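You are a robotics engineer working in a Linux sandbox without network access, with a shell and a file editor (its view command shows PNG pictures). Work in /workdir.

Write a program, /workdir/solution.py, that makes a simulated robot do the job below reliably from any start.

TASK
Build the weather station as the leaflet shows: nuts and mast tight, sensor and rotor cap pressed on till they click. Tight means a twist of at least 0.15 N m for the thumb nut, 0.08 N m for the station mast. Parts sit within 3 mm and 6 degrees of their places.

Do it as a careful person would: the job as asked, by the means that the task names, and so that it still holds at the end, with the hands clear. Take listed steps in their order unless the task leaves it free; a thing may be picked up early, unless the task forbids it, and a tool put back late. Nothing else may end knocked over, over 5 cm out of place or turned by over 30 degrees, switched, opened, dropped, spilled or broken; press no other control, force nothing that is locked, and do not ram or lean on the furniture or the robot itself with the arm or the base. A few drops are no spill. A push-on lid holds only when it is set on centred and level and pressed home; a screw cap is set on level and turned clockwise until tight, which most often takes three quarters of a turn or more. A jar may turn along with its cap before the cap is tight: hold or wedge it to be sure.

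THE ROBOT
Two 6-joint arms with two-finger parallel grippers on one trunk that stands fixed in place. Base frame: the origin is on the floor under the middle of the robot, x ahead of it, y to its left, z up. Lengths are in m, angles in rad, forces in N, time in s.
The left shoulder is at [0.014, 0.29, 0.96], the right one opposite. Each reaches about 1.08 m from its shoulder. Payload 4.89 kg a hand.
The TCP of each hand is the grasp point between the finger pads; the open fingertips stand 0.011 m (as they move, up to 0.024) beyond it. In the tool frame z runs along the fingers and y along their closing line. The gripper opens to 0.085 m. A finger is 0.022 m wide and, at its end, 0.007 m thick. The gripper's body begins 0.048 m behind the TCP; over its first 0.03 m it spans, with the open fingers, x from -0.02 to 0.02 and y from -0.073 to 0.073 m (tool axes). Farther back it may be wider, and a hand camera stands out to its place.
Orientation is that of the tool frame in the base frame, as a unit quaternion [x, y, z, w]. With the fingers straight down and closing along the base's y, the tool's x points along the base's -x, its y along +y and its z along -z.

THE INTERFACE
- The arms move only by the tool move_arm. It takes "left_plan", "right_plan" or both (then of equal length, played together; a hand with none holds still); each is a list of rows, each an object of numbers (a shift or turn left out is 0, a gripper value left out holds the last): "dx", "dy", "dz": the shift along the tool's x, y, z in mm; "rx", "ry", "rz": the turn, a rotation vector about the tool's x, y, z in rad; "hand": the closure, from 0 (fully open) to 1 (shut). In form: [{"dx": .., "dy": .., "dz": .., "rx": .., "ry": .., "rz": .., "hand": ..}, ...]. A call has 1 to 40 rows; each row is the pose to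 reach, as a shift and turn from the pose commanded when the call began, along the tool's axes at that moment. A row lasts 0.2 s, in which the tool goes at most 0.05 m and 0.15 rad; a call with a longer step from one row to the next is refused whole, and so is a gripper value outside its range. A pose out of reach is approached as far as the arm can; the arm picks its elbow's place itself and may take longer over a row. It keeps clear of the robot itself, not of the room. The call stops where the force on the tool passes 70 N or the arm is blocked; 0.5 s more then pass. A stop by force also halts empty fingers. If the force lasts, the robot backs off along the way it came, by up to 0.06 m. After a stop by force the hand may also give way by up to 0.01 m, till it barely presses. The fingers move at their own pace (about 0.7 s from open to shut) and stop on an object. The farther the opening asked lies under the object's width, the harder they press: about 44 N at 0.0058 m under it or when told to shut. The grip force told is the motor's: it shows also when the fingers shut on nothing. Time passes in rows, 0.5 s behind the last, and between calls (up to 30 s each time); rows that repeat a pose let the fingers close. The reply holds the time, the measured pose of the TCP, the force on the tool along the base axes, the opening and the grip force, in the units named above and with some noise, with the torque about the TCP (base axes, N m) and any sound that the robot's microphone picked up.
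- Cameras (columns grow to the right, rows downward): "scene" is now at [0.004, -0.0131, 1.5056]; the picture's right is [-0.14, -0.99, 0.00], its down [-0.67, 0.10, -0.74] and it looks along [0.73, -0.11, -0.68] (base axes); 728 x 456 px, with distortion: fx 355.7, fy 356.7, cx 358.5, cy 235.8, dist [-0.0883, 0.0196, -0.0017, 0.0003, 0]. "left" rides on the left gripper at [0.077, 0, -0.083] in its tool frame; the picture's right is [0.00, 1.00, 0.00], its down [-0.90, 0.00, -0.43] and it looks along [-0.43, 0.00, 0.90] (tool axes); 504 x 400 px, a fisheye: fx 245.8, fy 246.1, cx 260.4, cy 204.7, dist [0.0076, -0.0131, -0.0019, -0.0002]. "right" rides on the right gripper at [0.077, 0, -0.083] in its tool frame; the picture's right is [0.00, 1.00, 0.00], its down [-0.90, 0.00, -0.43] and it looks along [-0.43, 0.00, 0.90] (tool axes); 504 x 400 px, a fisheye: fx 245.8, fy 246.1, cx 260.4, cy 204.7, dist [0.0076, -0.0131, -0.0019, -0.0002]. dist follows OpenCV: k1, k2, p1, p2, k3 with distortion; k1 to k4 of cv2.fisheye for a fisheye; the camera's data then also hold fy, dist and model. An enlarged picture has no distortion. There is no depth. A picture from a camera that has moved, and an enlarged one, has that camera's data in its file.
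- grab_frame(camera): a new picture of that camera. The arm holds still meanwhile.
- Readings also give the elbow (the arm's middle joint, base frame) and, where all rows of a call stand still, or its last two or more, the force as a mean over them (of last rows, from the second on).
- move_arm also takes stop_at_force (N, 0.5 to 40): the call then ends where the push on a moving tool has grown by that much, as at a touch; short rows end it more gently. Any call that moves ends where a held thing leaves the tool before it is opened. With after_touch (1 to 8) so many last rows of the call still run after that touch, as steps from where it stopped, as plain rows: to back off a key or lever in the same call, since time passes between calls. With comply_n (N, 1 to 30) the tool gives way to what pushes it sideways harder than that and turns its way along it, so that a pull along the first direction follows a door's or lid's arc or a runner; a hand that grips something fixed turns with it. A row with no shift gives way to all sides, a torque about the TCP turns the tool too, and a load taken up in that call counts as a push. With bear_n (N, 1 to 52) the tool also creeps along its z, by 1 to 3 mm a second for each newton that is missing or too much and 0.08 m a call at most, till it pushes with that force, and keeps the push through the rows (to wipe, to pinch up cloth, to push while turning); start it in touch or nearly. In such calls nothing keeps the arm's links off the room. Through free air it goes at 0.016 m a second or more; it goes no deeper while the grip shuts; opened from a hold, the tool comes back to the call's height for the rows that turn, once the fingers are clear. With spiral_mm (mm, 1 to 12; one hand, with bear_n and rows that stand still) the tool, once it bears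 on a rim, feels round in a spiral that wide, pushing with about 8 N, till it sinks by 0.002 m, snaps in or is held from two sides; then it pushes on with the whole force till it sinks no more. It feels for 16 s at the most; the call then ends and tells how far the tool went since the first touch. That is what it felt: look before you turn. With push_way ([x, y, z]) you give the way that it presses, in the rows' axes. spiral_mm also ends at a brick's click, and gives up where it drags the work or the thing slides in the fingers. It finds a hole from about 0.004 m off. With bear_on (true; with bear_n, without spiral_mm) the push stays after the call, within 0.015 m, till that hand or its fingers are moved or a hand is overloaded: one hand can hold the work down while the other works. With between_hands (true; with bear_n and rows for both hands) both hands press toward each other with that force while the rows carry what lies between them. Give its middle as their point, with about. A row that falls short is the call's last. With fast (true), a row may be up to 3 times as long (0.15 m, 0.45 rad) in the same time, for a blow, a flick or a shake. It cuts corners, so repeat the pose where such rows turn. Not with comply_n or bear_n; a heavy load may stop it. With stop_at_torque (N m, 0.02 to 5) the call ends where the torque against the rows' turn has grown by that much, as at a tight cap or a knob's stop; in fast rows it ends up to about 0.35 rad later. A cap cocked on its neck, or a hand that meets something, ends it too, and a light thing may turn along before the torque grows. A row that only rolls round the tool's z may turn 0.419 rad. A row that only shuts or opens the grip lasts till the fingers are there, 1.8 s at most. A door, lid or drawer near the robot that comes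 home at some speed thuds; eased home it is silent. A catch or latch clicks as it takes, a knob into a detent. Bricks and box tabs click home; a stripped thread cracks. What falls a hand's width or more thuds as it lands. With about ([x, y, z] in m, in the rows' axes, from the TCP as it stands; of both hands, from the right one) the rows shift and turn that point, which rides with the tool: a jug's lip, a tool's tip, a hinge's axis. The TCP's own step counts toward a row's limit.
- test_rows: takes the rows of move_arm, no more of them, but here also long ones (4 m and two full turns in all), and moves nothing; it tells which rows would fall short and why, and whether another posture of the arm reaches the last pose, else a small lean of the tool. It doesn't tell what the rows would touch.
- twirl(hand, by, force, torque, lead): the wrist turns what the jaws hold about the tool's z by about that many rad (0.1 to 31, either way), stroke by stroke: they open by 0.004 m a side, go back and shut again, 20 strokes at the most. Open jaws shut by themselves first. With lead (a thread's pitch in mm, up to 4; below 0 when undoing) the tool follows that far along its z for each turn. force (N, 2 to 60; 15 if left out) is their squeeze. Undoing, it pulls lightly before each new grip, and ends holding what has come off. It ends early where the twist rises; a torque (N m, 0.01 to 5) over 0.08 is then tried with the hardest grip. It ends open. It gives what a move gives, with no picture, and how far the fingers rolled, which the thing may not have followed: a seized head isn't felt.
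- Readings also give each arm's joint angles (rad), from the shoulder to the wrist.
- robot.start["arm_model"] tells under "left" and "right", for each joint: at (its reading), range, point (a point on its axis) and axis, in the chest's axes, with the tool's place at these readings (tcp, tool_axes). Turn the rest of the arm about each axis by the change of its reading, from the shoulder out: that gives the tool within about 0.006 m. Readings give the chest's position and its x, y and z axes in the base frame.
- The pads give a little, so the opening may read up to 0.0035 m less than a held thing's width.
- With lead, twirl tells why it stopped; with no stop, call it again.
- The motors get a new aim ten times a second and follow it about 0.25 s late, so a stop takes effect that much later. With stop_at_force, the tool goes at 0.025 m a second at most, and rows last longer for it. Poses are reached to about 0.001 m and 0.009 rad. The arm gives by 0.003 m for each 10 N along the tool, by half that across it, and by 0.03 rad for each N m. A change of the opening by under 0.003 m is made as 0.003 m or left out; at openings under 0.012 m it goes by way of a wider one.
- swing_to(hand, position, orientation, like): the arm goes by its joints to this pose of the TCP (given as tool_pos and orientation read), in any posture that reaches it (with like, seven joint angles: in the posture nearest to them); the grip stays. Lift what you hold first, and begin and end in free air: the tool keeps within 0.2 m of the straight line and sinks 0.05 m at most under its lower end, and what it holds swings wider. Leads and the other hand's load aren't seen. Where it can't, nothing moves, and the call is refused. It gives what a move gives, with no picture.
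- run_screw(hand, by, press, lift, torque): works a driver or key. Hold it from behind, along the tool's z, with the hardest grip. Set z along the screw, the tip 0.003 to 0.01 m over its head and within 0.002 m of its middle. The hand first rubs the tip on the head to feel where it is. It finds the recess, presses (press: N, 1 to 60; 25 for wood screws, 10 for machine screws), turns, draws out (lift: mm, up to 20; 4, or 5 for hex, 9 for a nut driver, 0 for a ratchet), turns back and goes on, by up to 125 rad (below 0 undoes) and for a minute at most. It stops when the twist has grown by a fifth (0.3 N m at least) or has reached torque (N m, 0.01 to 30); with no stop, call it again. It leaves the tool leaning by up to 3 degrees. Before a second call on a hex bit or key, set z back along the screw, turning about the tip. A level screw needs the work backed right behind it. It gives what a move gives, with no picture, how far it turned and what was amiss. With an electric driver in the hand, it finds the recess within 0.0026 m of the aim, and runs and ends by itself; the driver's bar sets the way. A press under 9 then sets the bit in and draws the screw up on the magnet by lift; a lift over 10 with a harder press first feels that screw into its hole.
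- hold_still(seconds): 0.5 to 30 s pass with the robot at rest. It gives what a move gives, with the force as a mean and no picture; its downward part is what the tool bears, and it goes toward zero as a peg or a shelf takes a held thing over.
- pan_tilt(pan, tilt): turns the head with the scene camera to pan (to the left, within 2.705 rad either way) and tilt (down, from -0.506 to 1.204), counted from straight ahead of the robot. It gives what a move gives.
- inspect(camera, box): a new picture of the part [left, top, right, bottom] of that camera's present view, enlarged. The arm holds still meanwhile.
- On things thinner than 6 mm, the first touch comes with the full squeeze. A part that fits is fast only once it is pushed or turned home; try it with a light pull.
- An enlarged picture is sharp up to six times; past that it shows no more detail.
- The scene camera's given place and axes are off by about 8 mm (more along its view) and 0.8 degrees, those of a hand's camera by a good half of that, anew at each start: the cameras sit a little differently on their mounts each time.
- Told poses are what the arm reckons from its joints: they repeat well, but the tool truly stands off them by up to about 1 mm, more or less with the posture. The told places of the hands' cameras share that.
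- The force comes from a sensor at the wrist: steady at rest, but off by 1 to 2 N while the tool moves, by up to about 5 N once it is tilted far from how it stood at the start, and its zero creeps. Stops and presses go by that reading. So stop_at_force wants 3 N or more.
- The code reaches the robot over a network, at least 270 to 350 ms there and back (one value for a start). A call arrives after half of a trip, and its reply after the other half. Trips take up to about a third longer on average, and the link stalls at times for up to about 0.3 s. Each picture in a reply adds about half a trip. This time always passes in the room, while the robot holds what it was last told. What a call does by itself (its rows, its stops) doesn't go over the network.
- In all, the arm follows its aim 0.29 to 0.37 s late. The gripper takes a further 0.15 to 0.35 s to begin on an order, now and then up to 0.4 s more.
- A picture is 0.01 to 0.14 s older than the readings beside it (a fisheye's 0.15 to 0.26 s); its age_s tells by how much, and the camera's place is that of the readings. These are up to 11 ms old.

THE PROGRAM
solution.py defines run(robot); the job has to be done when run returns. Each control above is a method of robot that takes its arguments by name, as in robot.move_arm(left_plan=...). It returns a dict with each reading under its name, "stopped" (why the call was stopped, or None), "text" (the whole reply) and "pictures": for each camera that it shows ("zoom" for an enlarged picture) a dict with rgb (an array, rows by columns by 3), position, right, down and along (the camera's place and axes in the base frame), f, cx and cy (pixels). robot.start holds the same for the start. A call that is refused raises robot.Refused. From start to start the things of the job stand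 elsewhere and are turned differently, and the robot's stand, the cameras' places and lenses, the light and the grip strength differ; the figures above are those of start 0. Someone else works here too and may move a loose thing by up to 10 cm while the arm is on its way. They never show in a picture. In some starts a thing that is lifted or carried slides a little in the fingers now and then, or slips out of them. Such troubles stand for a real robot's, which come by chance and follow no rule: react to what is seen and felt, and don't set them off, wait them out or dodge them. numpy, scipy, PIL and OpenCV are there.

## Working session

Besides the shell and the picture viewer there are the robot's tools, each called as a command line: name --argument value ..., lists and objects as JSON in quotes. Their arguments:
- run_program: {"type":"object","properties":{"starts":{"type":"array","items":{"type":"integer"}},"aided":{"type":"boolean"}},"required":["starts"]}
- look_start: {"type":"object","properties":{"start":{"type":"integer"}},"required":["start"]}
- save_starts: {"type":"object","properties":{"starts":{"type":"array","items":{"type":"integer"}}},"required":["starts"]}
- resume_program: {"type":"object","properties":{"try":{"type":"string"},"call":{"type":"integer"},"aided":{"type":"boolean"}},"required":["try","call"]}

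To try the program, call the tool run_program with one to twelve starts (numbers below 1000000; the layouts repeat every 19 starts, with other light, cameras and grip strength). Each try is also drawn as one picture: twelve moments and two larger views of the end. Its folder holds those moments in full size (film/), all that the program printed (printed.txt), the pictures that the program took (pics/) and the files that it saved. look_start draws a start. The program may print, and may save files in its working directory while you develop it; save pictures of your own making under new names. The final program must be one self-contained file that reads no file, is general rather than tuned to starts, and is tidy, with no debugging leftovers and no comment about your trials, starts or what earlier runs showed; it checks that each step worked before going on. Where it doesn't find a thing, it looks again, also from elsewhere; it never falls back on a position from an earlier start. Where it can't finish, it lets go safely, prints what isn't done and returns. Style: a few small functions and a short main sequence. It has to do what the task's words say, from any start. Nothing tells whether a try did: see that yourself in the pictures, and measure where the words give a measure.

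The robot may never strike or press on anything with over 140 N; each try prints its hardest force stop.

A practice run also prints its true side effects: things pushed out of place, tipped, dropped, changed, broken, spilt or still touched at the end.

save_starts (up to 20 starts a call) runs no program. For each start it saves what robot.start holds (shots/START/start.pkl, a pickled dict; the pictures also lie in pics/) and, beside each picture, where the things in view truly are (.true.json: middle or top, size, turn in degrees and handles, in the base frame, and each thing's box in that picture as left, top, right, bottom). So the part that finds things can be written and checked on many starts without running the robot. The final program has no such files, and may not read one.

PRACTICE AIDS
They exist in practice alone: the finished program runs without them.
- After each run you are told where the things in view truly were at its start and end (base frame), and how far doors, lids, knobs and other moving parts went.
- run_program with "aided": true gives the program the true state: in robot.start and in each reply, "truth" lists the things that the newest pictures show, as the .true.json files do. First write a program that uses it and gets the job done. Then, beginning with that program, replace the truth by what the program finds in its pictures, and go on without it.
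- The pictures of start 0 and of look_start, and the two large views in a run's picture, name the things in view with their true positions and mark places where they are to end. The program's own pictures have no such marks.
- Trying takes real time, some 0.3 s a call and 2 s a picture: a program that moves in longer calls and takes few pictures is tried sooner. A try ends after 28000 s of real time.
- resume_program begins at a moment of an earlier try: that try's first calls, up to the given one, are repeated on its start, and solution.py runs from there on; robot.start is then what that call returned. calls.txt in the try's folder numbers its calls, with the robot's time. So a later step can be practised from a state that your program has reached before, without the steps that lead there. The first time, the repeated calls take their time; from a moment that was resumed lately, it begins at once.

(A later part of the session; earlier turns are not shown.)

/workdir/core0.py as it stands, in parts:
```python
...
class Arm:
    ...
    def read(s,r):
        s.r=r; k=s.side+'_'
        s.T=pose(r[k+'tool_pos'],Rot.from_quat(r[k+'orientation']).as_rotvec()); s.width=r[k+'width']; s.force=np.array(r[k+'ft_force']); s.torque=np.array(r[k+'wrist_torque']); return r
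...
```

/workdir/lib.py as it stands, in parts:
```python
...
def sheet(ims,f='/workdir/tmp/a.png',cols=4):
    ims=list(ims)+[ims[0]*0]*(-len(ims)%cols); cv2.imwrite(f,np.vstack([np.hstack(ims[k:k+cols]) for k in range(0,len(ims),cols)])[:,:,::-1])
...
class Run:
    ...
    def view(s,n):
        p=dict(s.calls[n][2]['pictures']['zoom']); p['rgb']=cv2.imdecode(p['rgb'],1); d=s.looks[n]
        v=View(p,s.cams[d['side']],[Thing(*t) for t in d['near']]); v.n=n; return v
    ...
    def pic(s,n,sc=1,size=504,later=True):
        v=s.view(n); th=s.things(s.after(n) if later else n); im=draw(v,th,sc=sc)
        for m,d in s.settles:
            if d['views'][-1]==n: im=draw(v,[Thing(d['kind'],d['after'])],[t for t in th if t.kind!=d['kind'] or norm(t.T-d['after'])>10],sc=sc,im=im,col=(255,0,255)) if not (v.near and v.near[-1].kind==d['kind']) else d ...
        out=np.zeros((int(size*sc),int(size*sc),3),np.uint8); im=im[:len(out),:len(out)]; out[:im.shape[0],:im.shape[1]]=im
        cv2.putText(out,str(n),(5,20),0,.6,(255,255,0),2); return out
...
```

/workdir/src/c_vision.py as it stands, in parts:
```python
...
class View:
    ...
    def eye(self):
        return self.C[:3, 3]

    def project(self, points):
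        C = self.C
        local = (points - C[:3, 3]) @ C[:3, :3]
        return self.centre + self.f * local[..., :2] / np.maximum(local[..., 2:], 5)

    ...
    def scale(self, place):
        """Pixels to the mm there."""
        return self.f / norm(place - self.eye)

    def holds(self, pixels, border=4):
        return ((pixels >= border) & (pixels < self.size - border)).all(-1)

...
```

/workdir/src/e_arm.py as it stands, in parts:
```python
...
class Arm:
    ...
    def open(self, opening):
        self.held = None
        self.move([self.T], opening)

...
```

```bash
cd /workdir && R=$(ls -d runs/*_start151); cat $R/printed.txt | tail -20; grep -n "slipped\|Mishap" $R/log.txt | cut -c1-200 | head; cat dev.py
```

```text
Trying again: the cup slipped.
Not finished: no cup is to be found. Not yet put on: cup, cap.
calls 698 t 2035 cpu 95 mem 265
599: 498 1598.6  74.6     ! hand_over Mishap('the cup slipped')
600: 498 1598.6  74.6   ! bring Mishap('the cup slipped')
601: 498 1598.6  74.6 ! mount Mishap('the cup slipped')


# ================= development footer (never part of the final program)
import pickle as _pickle, time as _time, traceback as _tb
class _D: log=None; n=0; t=0.; views=0; depth=0; arms=None; scene=None; hook=None; snap=None; limit=3600
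def _say(*a):
    if a and str(a[0])=='>' and a[1].startswith('mount'): a=(*a,_time.strftime('%H:%M:%S'))
    print(f'{_D.n:4d} {_D.t:6.1f} {_time.process_time():5.1f} '+'  '*_D.depth+' '.join(map(str,a)),file=_D.log,flush=True)
def _snap(what,d):
    if _D.snap: _pickle.dump((_D.n,what,d),_D.snap); _D.snap.flush()
def _s(x):
    if isinstance(x,Thing): return f'{x.kind}({x.T[0,3]:.1f},{x.T[1,3]:.1f},{x.T[2,3]-740:.1f} up{x.T[2,2]:.2f}'+(f' c{x.credit:.2f})' if x.credit<9 else ')')
    if isinstance(x,Arm): return x.name
    if isinstance(x,View): return f'v{getattr(x,"n","?")}'
    if isinstance(x,Step): return f'{x.kind}#{[s is x for s in STEPS].index(True)+1}'
    if isinstance(x,Options): return f'{x.arm.name}:{x.possible.sum()}'
    if isinstance(x,np.ndarray):
        if x.shape==(4,4): return f'[{x[0,3]:.1f},{x[1,3]:.1f},{x[2,3]-740:.1f} lean{lean_of(x):.2f}]'
        return str(x.round(1).tolist()) if x.size<7 else f'arr{x.shape}'
    if isinstance(x,(list,tuple)):
        if x and isinstance(x[0],Arm) and len(x)==2 and isinstance(x[1],Arm): return ''
        return '('+' '.join(map(_s,x[:8]))+')'
    if isinstance(x,(float,np.floating)): return f'{x:.2f}'
    if isinstance(x,(Scene,dict)): return ''
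    return getattr(x,'__name__',None) or str(x)
def _trace(owner,name,enter=True):
    f=owner[name] if isinstance(owner,dict) else getattr(owner,name)
    @functools.wraps(f)
    def g(*a,**k):
        head=name+' '+' '.join(map(_s,a))
        if enter: _say('>',head)
        if _D.hook: _D.hook(name,a,k)
        _D.depth+=enter
        try: r=f(*a,**k)
        except (Mishap,Unfinished) as e:
            _D.depth-=enter; _say('!',name,repr(e)); raise
        _D.depth-=enter
        if r is not None or not enter: _say('<' if enter else '=',name if enter else head,'->',_s(r))
        return r
    if isinstance(owner,dict): owner[name]=g
    else: setattr(owner,name,g)
for _n in 'survey calibrate stand_foot mount look_over bring find examine take relay hand_over set_down put_aside lower press_home screw_nut screw_mast twirl carry_foot survey_round check_grasp'.split():
    if _n in globals(): _trace(globals(),_n)
for _n in 'is_seated plan_site plan_relay plan_handover plan_rake best_pair'.split():
    if _n in globals(): _trace(globals(),_n,False)
for _k,_v in FINISH.items(): FINISH[_k]=globals()[_v.__name__]
_trace(Arm,'touch',False)
_settle=settle
def settle(thing,views,others,*a,**k):
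    T=thing.T; m=thing.middle; r=_settle(thing,views,others,*a,**k)
    _say('  settle',_s(thing),_s(views),'moved',_s(thing.middle-m),'turn',(turn_of(thing.T@inv(T))*100).round(1).tolist(),f'share {r:.2f}')
    _snap('settle',dict(kind=thing.kind,before=T,after=thing.T,views=[getattr(v,'n',0) for v in views],share=r))
    if _D.hook: _D.hook('settled',(thing,views,others,T),{})
    return r
def _changes(name):
    f=getattr(Scene,name)
    def g(self,*a,**k):
        old=list(self.loose); r=f(self,*a,**k)
        d=['+'+_s(t) for t in self.loose if t not in old]+['-'+_s(t) for t in old if t not in self.loose]
        if d: _say(' ',name,' '.join(d))
        if _D.hook: _D.hook(name,(self,*a),k)
        return r
    setattr(Scene,name,g)
for _n in ('discover','forget','locate'): _changes(_n)
_route=Arm.route
def _route2(self,goal,spheres):
    try: return _route(self,goal,spheres)
    except Mishap:
        _say('NO ROUTE',self.name,_s(self.T),_s(goal),self.joints(np.array([self.T,goal])).round(2).tolist())
        _pickle.dump((self.name,self.T,goal,spheres,[(t.kind,t.T) for t in self.obstacles()]),open('noroute.pkl','wb')); raise
Arm.route=_route2
_look=Arm.look
def _look2(self,*a,**k):
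    v=_look(self,*a,**k); v.n=_D.n; sc=self.scene
    L=lambda ts:[(t.kind,t.T) for t in ts]
    _snap('look',dict(side=self.name,error=self.camera.error,table=self.camera.table,near=L(v.near),fixtures=L(sc.fixtures),station=L(sc.station),loose=L(sc.loose),T=self.T,width=self.width,grasp=self.grasp if self.held else None))
    return v
Arm.look=_look2
_init=Arm.__init__
def _init2(self,*a):
    _init(self,*a); _D.arms=((_D.arms or [])+[self])[-2:]; _D.scene=self.scene
Arm.__init__=_init2
class _Recorder:
    def __init__(s,robot,rec):
        s.r,s.start,s.Refused,s.rec=robot,robot.start,robot.Refused,rec
        if rec: _pickle.dump(('start',{},robot.start),rec); rec.flush()
    def __getattr__(s,k):
        def f(**kw):
            try: r=getattr(s.r,k)(**kw)
            except s.Refused as e:
                _say('REFUSED',k,e)
                if s.rec: _pickle.dump((k,kw,str(e)),s.rec); s.rec.flush()
                raise
            _D.n+=1; _D.t=r.get('t',_D.t)
            if _D.t>_D.limit: raise RuntimeError('time limit')
            if s.rec:
                q=dict(r); q['pictures']={c:{**p,'rgb':cv2.imencode('.png',p['rgb'])[1]} for c,p in (r.get('pictures') or {}).items()}
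                _pickle.dump((k,kw,q),s.rec); s.rec.flush()
            extra=[l for l in r.get('text','').split('\n') if l and not l.startswith(('t:','left_','right_','chest','head','left joints','right joints','pictures'))]
            side='left' if 'left_plan' in kw or kw.get('hand')=='left' else 'right'
            opts={a:b for a,b in kw.items() if not a.endswith('plan') and a!='push_way'}
            if k not in('inspect','grab_frame','hold_still') and (extra or opts):
                _say(f'  [{k} {side} {opts}] z={r[side+"_tool_pos"][2]*1000-740:.1f} w={r[side+"_width"]*1000:.1f} F={r[side+"_ft_force"]}',' | '.join(extra).replace("the force on the tool changed by as much as was asked; the commanded pose now lies on the row's line, as far along as the tool got",'force')[:400])
            return r
        return f
_run=run
def run(robot,log='log.txt',rec='rec.pkl',snap='snap.pkl'):
    _D.snap=snap and open(snap,'wb'); _D.log=open(log,'w'); _D.n=_D.depth=0
    try: _run(_Recorder(robot,rec and open(rec,'wb')))
    except Exception:
        _say(_tb.format_exc()); print(_tb.format_exc()[-600:])
    _say('END',' '.join(map(_s,_D.scene.station))); print(f'calls {_D.n} t {_D.t:.0f} cpu {_time.process_time():.0f} mem {__import__("resource").getrusage(0).ru_maxrss//1024}')
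```

```bash
cd /workdir && R=$(ls -d runs/*_start143); sed -n 195,300p $R/log.txt | cut -c1-230
```

```text
 190  485.6  36.3   < bring -> right
 191  489.9  36.3   > check_grasp right
 192  489.9  36.5       settle louvre(713.9,-42.8,135.8 up1.00) (v192) moved [-0.0, 0.2, -0.1] turn [-0.0, 0.1, 0.1] share 0.89
 192  489.9  36.5   < check_grasp -> v192
 192  489.9  36.6     settle foot(713.8,-44.2,-0.4 up1.00 c1.27) (v192) moved [-0.1, -0.1, -0.4] turn [0.0, -0.0, 0.0] share 0.93
 192  489.9  36.6   > lower right louvre#4 [713.6,-44.3,77.7 lean0.00]
 194  499.1  36.6       [move_arm right {'stop_at_force': 5.0}] z=77.5 w=54.0 F=[-0.2, 0.0, 1.1] stopped in row 26 (right hand): force
 194  499.1  36.6     = touch right [713.2,-45.1,74.7 lean0.00] -> 2.84
 194  499.1  36.6   < lower -> True
 197  504.6  36.7     settle louvre(713.3,-44.3,54.9 up1.00) (v197) moved [-0.6, -0.2, -0.1] turn [0.0, 0.0, -0.5] share 0.84
 197  504.6  36.9   = is_seated  louvre#4 (v197) -> True
 197  504.6  36.9 > mount  spacer#5 17:33:20
 197  504.6  36.9   > look_over  spacer#5
 199  507.7  37.0       settle foot(713.8,-44.1,-0.3 up1.00 c1.27) (v199) moved [-0.0, 0.1, -0.3] turn [0.0, -0.0, 0.0] share 0.93
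 199  507.7  37.0   < look_over -> False
 199  507.7  37.0   > bring  spacer#5
 199  507.7  37.0     > find  spacer
 199  507.7  37.0       > examine  spacer(630.9,136.7,0.0 up1.00 c1.19)
 204  521.6  37.8           settle spacer(631.2,137.4,0.4 up1.00 c1.08) (v202 v204) moved [0.1, 0.3, 0.0] turn [-0.0, -0.0, 0.4] share 0.75
 204  521.6  38.0           settle spacer(624.3,140.9,7.5 up-0.00 c0.69) (v202 v204) moved [0.1, -0.0, -0.0] turn [-0.0, -0.0, -1.2] share 0.40
 204  521.6  38.1           settle spacer(637.7,141.9,4.2 up-0.00 c0.66) (v202 v204) moved [0.3, -0.5, -2.8] turn [0.0, -0.0, -2.9] share 0.39
 204  521.6  38.3           settle spacer(628.1,144.6,7.5 up-0.00 c0.65) (v202 v204) moved [1.2, 0.7, -0.1] turn [0.0, 0.0, 1.0] share 0.39
 204  521.6  38.3           locate +spacer(631.2,137.4,0.4 up1.00 c1.25) -spacer(630.9,136.7,0.0 up1.00 c1.19)
 204  521.6  38.3       < examine -> (spacer(631.2,137.4,0.4 up1.00 c1.25) (v202 v204))
 204  521.6  38.3     < find -> (spacer(631.2,137.4,0.4 up1.00 c1.25) (v202 v204))
 204  521.6  39.4     = best_pair (left:42 right:42) (left:75 right:75) -> (right:42 right:75 36)
 204  521.6  39.4     > take right:42 36 spacer(631.2,137.4,0.4 up1.00 c1.25) (v202 v204)
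 208  536.3  39.6         settle spacer(632.1,137.9,0.8 up1.00 c1.25) (v208) moved [0.9, 0.5, 0.5] turn [0.0, 0.0, 0.0] share 0.89
 210  541.3  39.6         [move_arm right {'stop_at_force': 5.0}] z=27.6 w=24.8 F=[0.3, 0.3, 0.8] 
 210  541.3  39.6       = touch right [632.1,137.9,27.6 lean0.00] -> 0.85
 212  545.1  39.7   < bring -> right
 213  547.4  39.7     [move_arm right {}] z=154.7 w=0.0 F=[-0.3, -0.5, 0.2] heard: thud | stopped in row 7 (right hand): the held thing left the tool; the commanded pose is now the measured one
 213  547.4  39.7 ! mount Mishap('the spacer slipped')
 214  551.0  39.7   [move_arm right {}] z=336.5 w=0.0 F=[-0.6, -0.1, 0.5] heard: thud, thud, thud
 215  551.0  39.8 > survey_round  [671.6, 7.3, 875.9]
 218  562.2  40.0 > mount  spacer#5 17:34:35
 218  562.2  40.0   > look_over  spacer#5
 220  565.6  40.1       settle foot(712.5,-44.6,-0.5 up1.00 c1.27) (v220) moved [-1.3, -0.5, -0.5] turn [-0.0, 0.0, 1.1] share 0.91
 222  569.1  40.3       settle spacer(675.0,-49.4,68.3 up1.00) (v220 v222) moved [0.2, -0.2, -0.8] turn [0.0, 0.0, -0.0] share 0.11
 222  569.1  40.4     = is_seated  spacer#5 (v220 v222) -> None
 222  569.1  40.4   > bring  spacer#5
 222  569.1  40.4     > find  spacer
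 222  569.1  40.4       > examine  spacer(712.6,172.1,7.9 up1.00 c1.14)
 226  576.0  41.4           settle spacer(713.0,172.7,8.9 up1.00 c0.90) (v224 v226) moved [0.7, 0.6, 0.5] turn [-0.0, 0.0, 0.0] share 0.73
 226  576.0  41.7           settle spacer(720.0,177.1,15.1 up-0.00 c0.62) (v224 v226) moved [-0.0, 0.0, -0.2] turn [0.0, -0.0, 0.2] share 0.35
 226  576.0  42.0           settle spacer(717.2,179.0,14.3 up0.00 c0.60) (v224 v226) moved [-0.4, -0.6, -1.1] turn [-0.0, 0.0, -5.9] share 0.38
 226  576.0  42.2           settle spacer(712.3,181.1,15.9 up-0.00 c0.59) (v224 v226) moved [-0.1, -0.0, 0.3] turn [0.0, 0.0, -0.3] share 0.31
 226  576.0  42.3           locate +spacer(713.0,172.7,8.9 up1.00 c1.23) -spacer(712.6,172.1,7.9 up1.00 c1.14)
 226  576.0  42.3       < examine -> (spacer(713.0,172.7,8.9 up1.00 c1.23) (v224 v226))
 226  576.0  42.3     < find -> (spacer(713.0,172.7,8.9 up1.00 c1.23) (v224 v226))
 226  576.0  44.0     = best_pair (left:57 right:61) (left:75 right:75) -> (right:61 right:75 36)
 226  576.0  44.0     > take right:61 36 spacer(713.0,172.7,8.9 up1.00 c1.23) (v224 v226)
 230  592.1  44.2         settle spacer(714.3,172.8,8.6 up1.00 c1.23) (v230) moved [1.3, 0.0, -0.3] turn [-0.0, 0.0, 0.0] share 0.88
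 232  597.2  44.2         [move_arm right {'stop_at_force': 5.0}] z=34.7 w=24.8 F=[0.0, -0.4, 0.1] 
 232  597.2  44.2       = touch right [714.3,172.8,35.4 lean0.00] -> 0.85
 234  601.0  44.2   < bring -> right
 235  604.5  44.3   > check_grasp right
 236  604.5  44.5       settle spacer(675.5,-49.1,136.2 up1.00) (v236) moved [0.0, 0.7, -0.6] turn [-0.3, 0.3, 0.0] share 0.83
 236  604.5  44.5   < check_grasp -> v236
 236  604.5  44.5     settle foot(714.2,-43.2,-0.7 up1.00 c1.27) (v236) moved [1.8, 1.4, -0.7] turn [0.1, 0.0, -0.7] share 0.89
 236  604.5  44.5   > lower right spacer#5 [676.9,-48.0,102.0 lean0.00]
 238  613.0  44.6       [move_arm right {'stop_at_force': 5.0}] z=102.1 w=14.0 F=[0.1, -0.3, 0.7] 
 238  613.0  44.6     = touch right [676.5,-47.8,102.0 lean0.01] -> 0.52
 238  613.0  44.6   < lower -> True
 241  617.6  44.7     settle spacer(676.8,-48.0,69.5 up1.00) (v241) moved [0.2, -0.5, 0.4] turn [-0.0, 0.0, -0.1] share 0.82
 241  617.6  44.8   = is_seated  spacer#5 (v241) -> True
 241  617.6  44.8 > mount  spacer#6 17:35:49
 241  617.6  44.8   > look_over  spacer#6
 243  621.1  44.9       settle foot(712.8,-43.3,-0.7 up1.00 c1.27) (v243) moved [-1.4, -0.0, -0.7] turn [-0.0, 0.0, -0.5] share 0.91
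 243  621.1  44.9   < look_over -> False
 243  621.1  44.9   > bring  spacer#6
 243  621.1  44.9     > find  spacer
 243  621.1  44.9       > examine  spacer(646.0,173.8,-0.0 up1.00 c1.25)
 248  635.3  45.8           settle spacer(646.4,174.7,0.8 up1.00 c0.99) (v246 v248) moved [0.3, 0.6, 0.5] turn [-0.0, -0.0, 0.3] share 0.76
 248  635.3  46.0           settle spacer(648.7,182.5,6.9 up0.00 c0.62) (v246 v248) moved [0.1, -0.1, -0.3] turn [-0.0, 0.0, -0.3] share 0.33
 248  635.3  46.3           settle spacer(642.4,168.3,5.3 up0.00 c0.59) (v246 v248) moved [1.7, 1.4, -1.9] turn [0.0, -0.0, 6.7] share 0.34
 248  635.3  46.5           settle spacer(653.4,179.0,7.7 up-0.00 c0.59) (v246 v248) moved [-0.2, 0.1, 0.2] turn [0.0, -0.0, 1.6] share 0.31
 248  635.3  46.5           locate +spacer(646.4,174.7,0.8 up1.00 c1.26) -spacer(646.0,173.8,-0.0 up1.00 c1.25)
 248  635.3  46.5       < examine -> (spacer(646.4,174.7,0.8 up1.00 c1.26) (v246 v248))
 248  635.3  46.5     < find -> (spacer(646.4,174.7,0.8 up1.00 c1.26) (v246 v248))
 248  635.3  48.0     = best_pair (left:46 right:46) (left:75 right:75) -> (right:46 right:75 36)
 248  635.3  48.0     > take right:46 36 spacer(646.4,174.7,0.8 up1.00 c1.26) (v246 v248)
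 252  651.0  48.3         settle spacer(647.7,174.7,0.5 up1.00 c1.26) (v252) moved [1.3, -0.0, -0.3] turn [-0.0, 0.0, 0.0] share 0.86
 254  656.0  48.3         [move_arm right {'stop_at_force': 5.0}] z=27.8 w=25.2 F=[-0.1, 0.0, 0.1] 
 254  656.0  48.3       = touch right [647.7,174.7,27.3 lean0.00] -> 1.14
 256  660.0  48.3   < bring -> right
 257  663.6  48.3   > check_grasp right
 258  663.6  48.5       settle spacer(752.0,-39.6,136.2 up1.00) (v258) moved [0.6, -0.2, -0.3] turn [-0.2, 0.3, 0.0] share 0.86
 258  663.6  48.5   < check_grasp -> v258
 258  663.6  48.6     settle foot(713.4,-43.5,0.3 up1.00 c1.27) (v258) moved [0.7, -0.3, 0.3] turn [0.0, 0.1, -0.0] share 0.83
 258  663.6  48.6   > lower right spacer#6 [751.6,-39.8,102.6 lean0.00]
 260  672.0  48.6       [move_arm right {'stop_at_force': 5.0}] z=102.8 w=14.4 F=[0.3, -0.3, 0.5] 
 260  672.0  48.6     = touch right [751.4,-39.5,102.6 lean0.00] -> 0.67
 260  672.0  48.6   < lower -> True
 263  676.5  48.7     settle spacer(751.1,-39.0,69.2 up1.00) (v263) moved [-0.3, 0.3, 0.3] turn [-0.0, 0.0, -0.0] share 0.86
 263  676.5  48.8   = is_seated  spacer#6 (v263) -> True
 263  676.5  48.8 > mount  louvre#7 17:36:56
 263  676.5  48.8   > look_over  louvre#7
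 265  679.6  48.9       settle foot(713.1,-43.6,-1.0 up1.00 c1.27) (v265) moved [-0.3, -0.1, -1.0] turn [-0.0, 0.0, 0.1] share 0.90
 265  679.6  48.9   < look_over -> False
 265  679.6  48.9   > bring  louvre#7
 265  679.6  48.9     > find  louvre
 265  679.6  48.9       > examine  louvre(800.1,375.1,-0.4 up1.00 c1.30)
 270  693.1  49.7           settle louvre(800.2,375.0,0.0 up1.00 c1.16) (v268 v270) moved [-0.0, 0.0, 0.0] turn [-0.0, -0.0, -0.0] share 0.77
 270  693.1  49.9           settle louvre(800.2,374.9,0.0 up1.00 c0.55) (v268 v270) moved [0.1, -0.1, 0.1] turn [-0.7, 0.0, 15.8] share 0.75
 270  693.1  49.9           locate +louvre(800.2,375.0,0.0 up1.00 c1.27) -louvre(800.1,375.1,-0.4 up1.00 c1.30)
```

```bash
cd /workdir && R=$(ls -d runs/*_start151); sed -n 570,700p $R/log.txt | cut -c1-230
```

```text
 480 1559.1  72.2   < check_grasp -> v480
 480 1559.1  72.3     settle mast(701.2,-74.6,106.7 up1.00) (v480) moved [-0.3, 0.4, -0.3] turn [-0.0, -0.0, 0.0] share 0.84
 480 1559.1  72.3   > lower right hub#16 [700.1,-73.5,218.3 lean0.01]
 482 1566.6  72.4       [move_arm right {'stop_at_force': 5.0}] z=218.7 w=49.1 F=[-0.8, 1.1, 0.9] stopped in row 21 (right hand): force
 482 1566.6  72.4     = touch right [699.7,-74.0,215.3 lean0.01] -> 3.42
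 482 1566.6  72.4   < lower -> True
 485 1570.4  72.5     settle hub(701.0,-74.9,194.6 up1.00) (v485) moved [0.0, -0.4, 0.6] turn [0.0, 0.0, -0.5] share 0.91
 485 1570.4  72.6   = is_seated  hub#16 (v485) -> True
 485 1570.4  72.6 > mount  cup#17 18:03:16
 485 1570.4  72.6   > look_over  cup#17
 487 1573.3  73.1       settle hub(701.0,-74.9,194.4 up1.00) (v487) moved [-0.0, -0.0, 0.2] turn [0.0, -0.0, 0.4] share 0.84
 487 1573.3  73.1   < look_over -> False
 487 1573.3  73.1   > bring  cup#17
 487 1573.3  73.1     > find  cup
 487 1573.3  73.1       > examine  cup(931.2,-485.5,7.1 up-0.01 c1.11)
 491 1581.8  73.7           settle cup(930.9,-486.3,6.8 up0.25 c0.99) (v489 v491) moved [0.1, -0.4, 1.2] turn [-13.0, -10.9, -7.0] share 0.75
 491 1581.8  73.9           settle cup(934.0,-491.8,8.9 up0.00 c0.72) (v489 v491) moved [0.3, -2.0, 4.6] turn [2.2, -6.7, 6.6] share 0.38
 491 1581.8  73.9           locate +cup(930.9,-486.3,6.8 up0.25 c1.25) -cup(931.2,-485.5,7.1 up-0.01 c1.11)
 491 1581.8  73.9       < examine -> (cup(930.9,-486.3,6.8 up0.25 c1.25) (v489 v491))
 491 1581.8  73.9     < find -> (cup(930.9,-486.3,6.8 up0.25 c1.25) (v489 v491))
 491 1581.8  74.0     = best_pair (left:0 right:53) (left:2 right:1) -> None
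 491 1581.8  74.1     = plan_handover  cup(930.9,-486.3,6.8 up0.25 c1.25) left:0 right:1 -> None
 491 1581.8  74.1     = plan_handover  cup(930.9,-486.3,6.8 up0.25 c1.25) right:53 left:2 -> (1037 25 [704.1,151.5,75.5 lean2.36])
 491 1581.8  74.1     > take right:53 1037 cup(930.9,-486.3,6.8 up0.25 c1.25) (v489 v491)
 493 1588.4  74.4         settle cup(930.9,-486.1,7.2 up0.25 c1.25) (v489 v491 v493) moved [-0.0, 0.3, 0.5] turn [0.0, -0.0, 0.3] share 0.74
 495 1593.2  74.4         [move_arm right {'stop_at_force': 5.0}] z=34.0 w=42.0 F=[-0.9, 0.9, 0.0] 
 495 1593.2  74.4       = touch right [964.3,-457.2,33.7 lean0.27] -> 0.49
 497 1596.8  74.4     > hand_over right left [704.1,151.5,75.5 lean2.36] [3.5,0.0,-714.1 lean0.00] 11.00
 498 1598.6  74.6         [move_arm right {}] z=88.1 w=0.0 F=[-0.5, 0.4, -0.9] stopped in row 4 (right hand): the held thing left the tool; the commanded pose is now the measured one
 498 1598.6  74.6     ! hand_over Mishap('the cup slipped')
 498 1598.6  74.6   ! bring Mishap('the cup slipped')
 498 1598.6  74.6 ! mount Mishap('the cup slipped')
 500 1602.7  74.8 > survey_round  [961.8, -364.7, 800.9]
 502 1606.8  75.4     discover +collar(972.1,-491.6,9.0 up-0.00 c0.81) +collar(940.8,-486.0,-0.0 up1.00 c0.71)
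 502 1606.8  75.4 > mount  cup#17 18:03:50
 502 1606.8  75.4   > look_over  cup#17
 504 1611.3  76.1       settle hub(700.4,-74.6,194.7 up1.00) (v504) moved [-0.0, 0.0, 0.4] turn [-0.0, -0.0, 0.0] share 0.84
 506 1615.0  76.3       settle cup(687.0,-75.3,210.3 up1.00) (v504 v506) moved [0.1, -0.1, 0.0] turn [0.0, 0.0, -0.3] share 0.17
 506 1615.0  76.4     = is_seated  cup#17 (v504 v506) -> None
 506 1615.0  76.4   > bring  cup#17
 506 1615.0  76.4     > find  cup
 506 1615.0  76.4       > examine  cup(972.1,-633.2,7.1 up-0.00 c1.22)
 510 1625.1  77.2           settle cup(972.6,-632.5,7.3 up0.02 c1.23) (v508 v510) moved [0.0, -0.1, 0.3] turn [-0.9, 0.2, 0.9] share 0.81
 510 1625.1  77.4           settle cup(980.6,-632.1,7.6 up-0.02 c0.78) (v508 v510) moved [-0.3, -1.0, 8.4] turn [23.5, 0.5, 3.7] share 0.58
 510 1625.1  77.4           locate +cup(972.6,-632.5,7.3 up0.02 c1.31) -cup(972.1,-633.2,7.1 up-0.00 c1.22)
 510 1625.1  77.4       < examine -> (cup(972.6,-632.5,7.3 up0.02 c1.31) (v508 v510))
 510 1625.1  77.4     < find -> (cup(972.6,-632.5,7.3 up0.02 c1.31) (v508 v510))
 510 1625.1  77.5     = best_pair (left:0 right:116) (left:2 right:1) -> None
 510 1625.1  77.6     = plan_handover  cup(972.6,-632.5,7.3 up0.02 c1.31) left:0 right:1 -> None
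 510 1625.1  77.7     = plan_handover  cup(972.6,-632.5,7.3 up0.02 c1.31) right:116 left:2 -> (1082 25 [915.9,-55.4,70.5 lean2.36])
 510 1625.1  77.7     > take right:116 1082 cup(972.6,-632.5,7.3 up0.02 c1.31) (v508 v510)
 512 1632.1  77.9         settle cup(972.7,-632.5,7.2 up0.02 c1.31) (v508 v510 v512) moved [0.1, 0.0, -0.1] turn [0.0, 0.0, -0.0] share 0.80
 514 1636.9  77.9         [move_arm right {'stop_at_force': 5.0}] z=29.9 w=42.3 F=[-0.4, 0.9, 0.1] 
 514 1636.9  77.9       = touch right [974.9,-585.1,30.4 lean0.34] -> 0.64
 516 1641.2  77.9     > hand_over right left [915.9,-55.4,70.5 lean2.36] [3.5,0.0,-714.1 lean0.00] 11.00
 517 1646.0  78.0       > check_grasp right (0.30 0.30 0.50 0.02 0.05 0.02) (2 0.50 3 0.10 0.20 0.10)
 518 1646.0  78.1           settle cup(915.6,-55.6,69.4 up0.69) (v518) moved [0.2, -0.4, -0.5] turn [-1.5, -1.1, 1.1] share 0.80
 518 1646.0  78.1       < check_grasp -> v518
 521 1653.4  78.3         settle cup(915.3,-57.7,69.4 up0.67) (v521) moved [-0.3, -1.9, 0.3] turn [-3.4, 0.5, 0.7] share 0.72
 523 1658.4  78.4         [move_arm left {'stop_at_force': 5.0}] z=87.8 w=20.7 F=[0.1, 2.4, -0.2] 
 523 1658.4  78.4       = touch left [911.8,-39.6,88.0 lean0.84] -> 0.55
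 527 1668.6  78.4       > check_grasp left (1.50 0.50 1.50 0.00 0.06 0.00)
 528 1668.6  78.4           settle cup(915.4,-58.4,70.0 up0.66) (v528) moved [0.2, -0.6, 1.0] turn [-0.8, 1.3, -0.2] share 0.68
 528 1668.6  78.4       < check_grasp -> v528
 528 1668.6  78.4   < bring -> left
 529 1672.7  78.5   > check_grasp left
 530 1672.7  78.7       settle cup(687.1,-75.7,235.4 up1.00) (v530) moved [0.1, 0.5, 0.5] turn [0.4, 1.1, -0.8] share 0.66
 530 1672.7  78.7   < check_grasp -> v530
 530 1672.7  78.8     settle hub(700.5,-75.2,194.6 up1.00) (v530) moved [0.1, -0.6, 0.3] turn [0.0, -0.0, -0.4] share 0.83
 530 1672.7  78.8   > lower left cup#17 [683.6,-74.6,236.2 lean0.02]
 532 1679.4  78.8       [move_arm left {'stop_at_force': 5.0}] z=235.1 w=12.1 F=[0.9, 1.3, 3.9] 
 532 1679.4  78.8     = touch left [683.5,-74.8,233.2 lean0.03] -> 1.94
 532 1679.4  78.8   < lower -> True
 535 1683.0  79.0     settle cup(687.6,-75.7,210.7 up1.00) (v535) moved [0.7, 0.6, 0.4] turn [-0.0, -0.0, -2.3] share 0.72
 535 1683.0  79.0   = is_seated  cup#17 (v535) -> True
 535 1683.0  79.0 > mount  cup#18 18:05:44
 535 1683.0  79.0   > look_over  cup#18
 537 1687.1  79.4       settle hub(701.4,-75.0,195.2 up1.00) (v537) moved [0.0, -0.0, 0.6] turn [0.0, 0.0, -0.0] share 0.88
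 537 1687.1  79.4   < look_over -> False
 537 1687.1  79.4   > bring  cup#18
 537 1687.1  79.4     > find  cup
 537 1687.1  79.4       > examine  cup(834.8,-681.3,7.0 up-0.01 c1.16)
 542 1700.4  80.2           settle cup(834.2,-680.5,6.9 up-0.00 c1.26) (v540 v542) moved [-0.0, 0.1, -0.1] turn [0.8, -0.1, -0.2] share 0.77
 542 1700.4  80.5           settle cup(838.3,-688.2,9.9 up-0.02 c0.82) (v540 v542) moved [-0.4, -0.6, 5.4] turn [4.1, -11.3, 0.4] share 0.50
 542 1700.4  80.5           locate +cup(834.2,-680.5,6.9 up-0.00 c1.27) -cup(834.8,-681.3,7.0 up-0.01 c1.16)
 542 1700.4  80.5       < examine -> (cup(834.2,-680.5,6.9 up-0.00 c1.27) (v540 v542))
 542 1700.4  80.5     < find -> (cup(834.2,-680.5,6.9 up-0.00 c1.27) (v540 v542))
 542 1700.4  80.7     = best_pair (left:0 right:209) (left:2 right:2) -> None
 542 1700.4  80.7     = plan_handover  cup(834.2,-680.5,6.9 up-0.00 c1.27) left:0 right:2 -> None
 542 1700.4  80.8     = plan_handover  cup(834.2,-680.5,6.9 up-0.00 c1.27) right:209 left:2 -> (1085 24 [704.1,151.5,75.5 lean2.36])
 542 1700.4  80.8     > take right:209 1085 cup(834.2,-680.5,6.9 up-0.00 c1.27) (v540 v542)
 544 1705.0  81.2         settle cup(834.4,-680.3,6.9 up-0.00 c1.27) (v540 v542 v544) moved [0.2, 0.2, 0.0] turn [0.0, -0.0, -0.0] share 0.74
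 546 1709.9  81.2         [move_arm right {'stop_at_force': 5.0}] z=31.2 w=42.0 F=[-0.6, 0.7, 0.3] 
 546 1709.9  81.2       = touch right [874.9,-664.3,30.9 lean0.08] -> 0.34
 548 1714.2  81.2     > hand_over right left [704.1,151.5,75.5 lean2.36] [3.5,0.0,-714.1 lean0.00] 11.00
 550 1722.1  81.4       > check_grasp right (0.30 0.30 0.50 0.02 0.05 0.02) (2 0.50 3 0.10 0.20 0.10)
 551 1722.1  81.6           settle cup(702.4,153.2,72.8 up0.84) (v551) moved [-1.3, 0.5, 0.4] turn [23.5, -1.3, -1.0] share 0.71
 551 1722.1  81.6       < check_grasp -> v551
 554 1729.6  81.7         settle cup(703.5,150.9,74.4 up0.87) (v554) moved [1.2, -1.8, 1.1] turn [4.4, -4.4, -3.5] share 0.57
 556 1734.6  81.7         [move_arm left {'stop_at_force': 5.0}] z=97.9 w=20.1 F=[0.5, 2.0, -0.9] 
 556 1734.6  81.7       = touch left [708.3,161.8,97.6 lean0.52] -> 0.68
 561 1747.5  81.8       > check_grasp left (1.50 0.50 1.50 0.00 0.06 0.00)
 562 1747.5  81.9           settle cup(703.7,150.9,74.5 up0.87) (v562) moved [0.3, 0.2, 0.1] turn [-0.2, 0.3, -0.4] share 0.66
 562 1747.5  81.9       < check_grasp -> v562
 562 1747.5  81.9   < bring -> left
 564 1757.0  82.0   > check_grasp left
 565 1757.0  82.3       settle cup(708.6,-87.2,235.9 up1.00) (v565) moved [-0.8, -0.8, 0.4] turn [0.2, 0.2, -0.6] share 0.72
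 565 1757.0  82.3   < check_grasp -> v565
 565 1757.0  82.4     settle hub(701.4,-74.9,194.6 up1.00) (v565) moved [-0.1, 0.0, -0.1] turn [0.0, 0.0, 0.3] share 0.97
 565 1757.0  82.4   > lower left cup#18 [710.6,-88.8,236.6 lean0.00]
 567 1763.8  82.4       [move_arm left {'stop_at_force': 5.0}] z=236.9 w=12.1 F=[1.3, 1.6, 0.5] stopped in row 17 (left hand): force
 567 1763.8  82.4     = touch left [711.0,-88.6,233.6 lean0.00] -> 3.28
 567 1763.8  82.4   < lower -> True
 570 1767.5  82.5     settle cup(709.7,-86.5,209.7 up1.00) (v570) moved [1.9, 0.1, -1.0] turn [0.0, 0.1, 1.9] share 0.74
 570 1767.5  82.6   = is_seated  cup#18 (v570) -> True
 570 1767.5  82.6 > mount  cup#19 18:07:39
 570 1767.5  82.6   > look_over  cup#19
 572 1771.7  83.0       settle hub(701.7,-74.6,195.0 up1.00) (v572) moved [0.0, -0.0, 0.2] turn [0.0, 0.0, -0.2] share 0.85
 572 1771.7  83.0   < look_over -> False
 572 1771.7  83.0   > bring  cup#19
 572 1771.7  83.0     > find  cup
 696 2028.1  95.1     ! find Unfinished('no cup is to be found')
 696 2028.1  95.1   ! bring Unfinished('no cup is to be found')
 696 2028.1  95.1 ! mount Unfinished('no cup is to be found')
 698 2035.0  95.1 END foot(701.1,-74.3,0.0 up1.00 c1.23) sensor(700.8,-74.2,50.0 up1.00) spacer(738.6,-72.1,50.1 up1.00) spacer(663.3,-76.0,50.0 up1.00) louvre(701.0,-74.1,55.0 up1.00) spacer(739.3,-72.3,69.1 up1.00) spacer(663.0,
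```

```bash
cd /workdir && cat > tmp/v.py <<'E'
exec(open('lib.py').read())
R=Run(151)
print([n for n in R.looks if 495<n<590])
ims=[R.pic(n,1.5) for n in (489,491,502,574,576,578) if n in R.looks]
sheet(ims,cols=3)
E
python tmp/v.py
```

```text
[500, 502, 504, 506, 508, 510, 512, 518, 521, 528, 530, 535, 537, 540, 542, 544, 551, 554, 562, 565, 570, 572, 575, 577, 579, 581, 583, 585, 587, 589]
```

View /workdir/tmp/a.png

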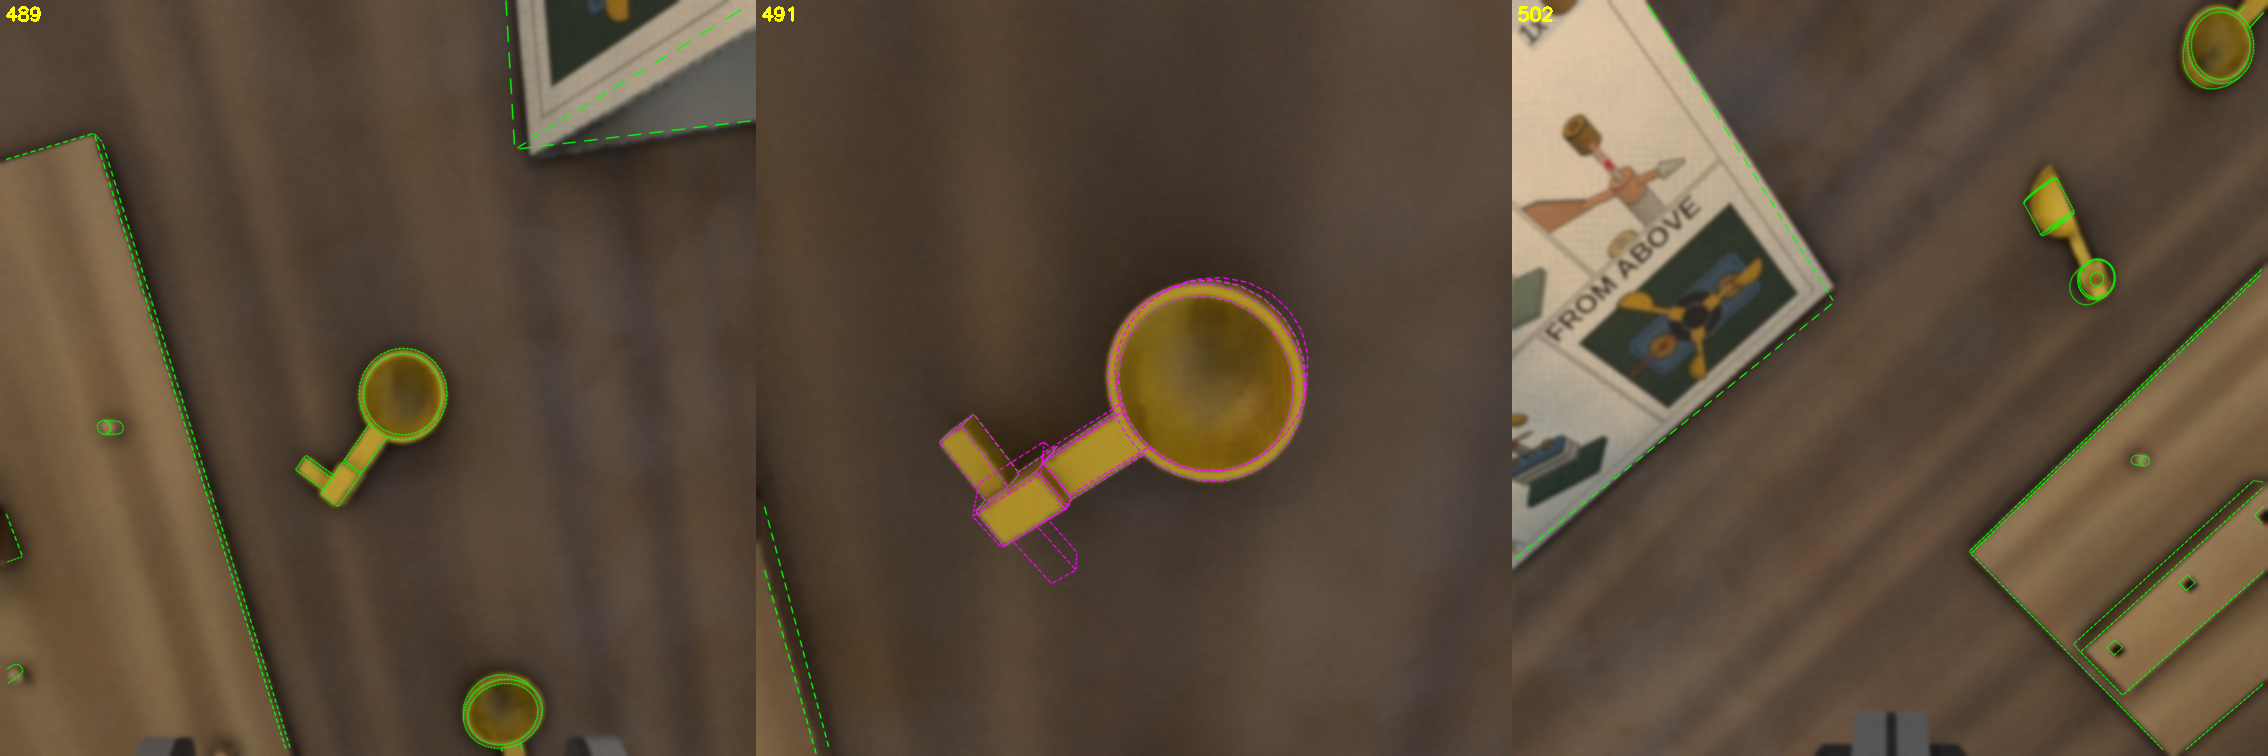

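```bash
cd /workdir && cat > tmp/v.py <<'E'
exec(open('lib.py').read())
R=Run(151)
P=np.array([964,-490,751.])
ims=[]
for n in R.looks:
    if n<499: continue
    v=R.view(n); px=v.project(P)
    if v.holds(px,30) and v.scale(P)>1:
        s=v.scale(P); h=int(45*s)
        raw=cv2.imdecode(R.calls[n][2]['pictures']['zoom']['rgb'],1)
        im=cv2.getRectSubPix(raw,(2*h,2*h),tuple(map(float,px))); im=cv2.resize(im,(400,400),interpolation=cv2.INTER_CUBIC)
        cv2.putText(im,str(n),(5,20),0,.6,(255,255,0),2); ims.append(im); print(n,v.eye.round(),s)
sheet(ims[:8],cols=4)
E
python tmp/v.py
```

```text
502 [ 961. -364. 1146.] 1.1989601036986484
508 [ 975. -603. 1043.] 1.620339579062605
565 [ 675.  -28. 1079.] 1.1056620839936602
577 [ 880. -499. 1115.] 1.4481056300602766
585 [1014. -463. 1107.] 1.5035064855192783
615 [ 831. -746. 1088.] 1.231303285660146
619 [ 859. -646. 1070.] 1.4598044280059381
629 [ 903. -528. 1070.] 1.6511369915737795
665 [ 855. -305. 1086.] 1.3614125631878335
669 [ 902. -362. 1069.] 1.5425702422642944
```

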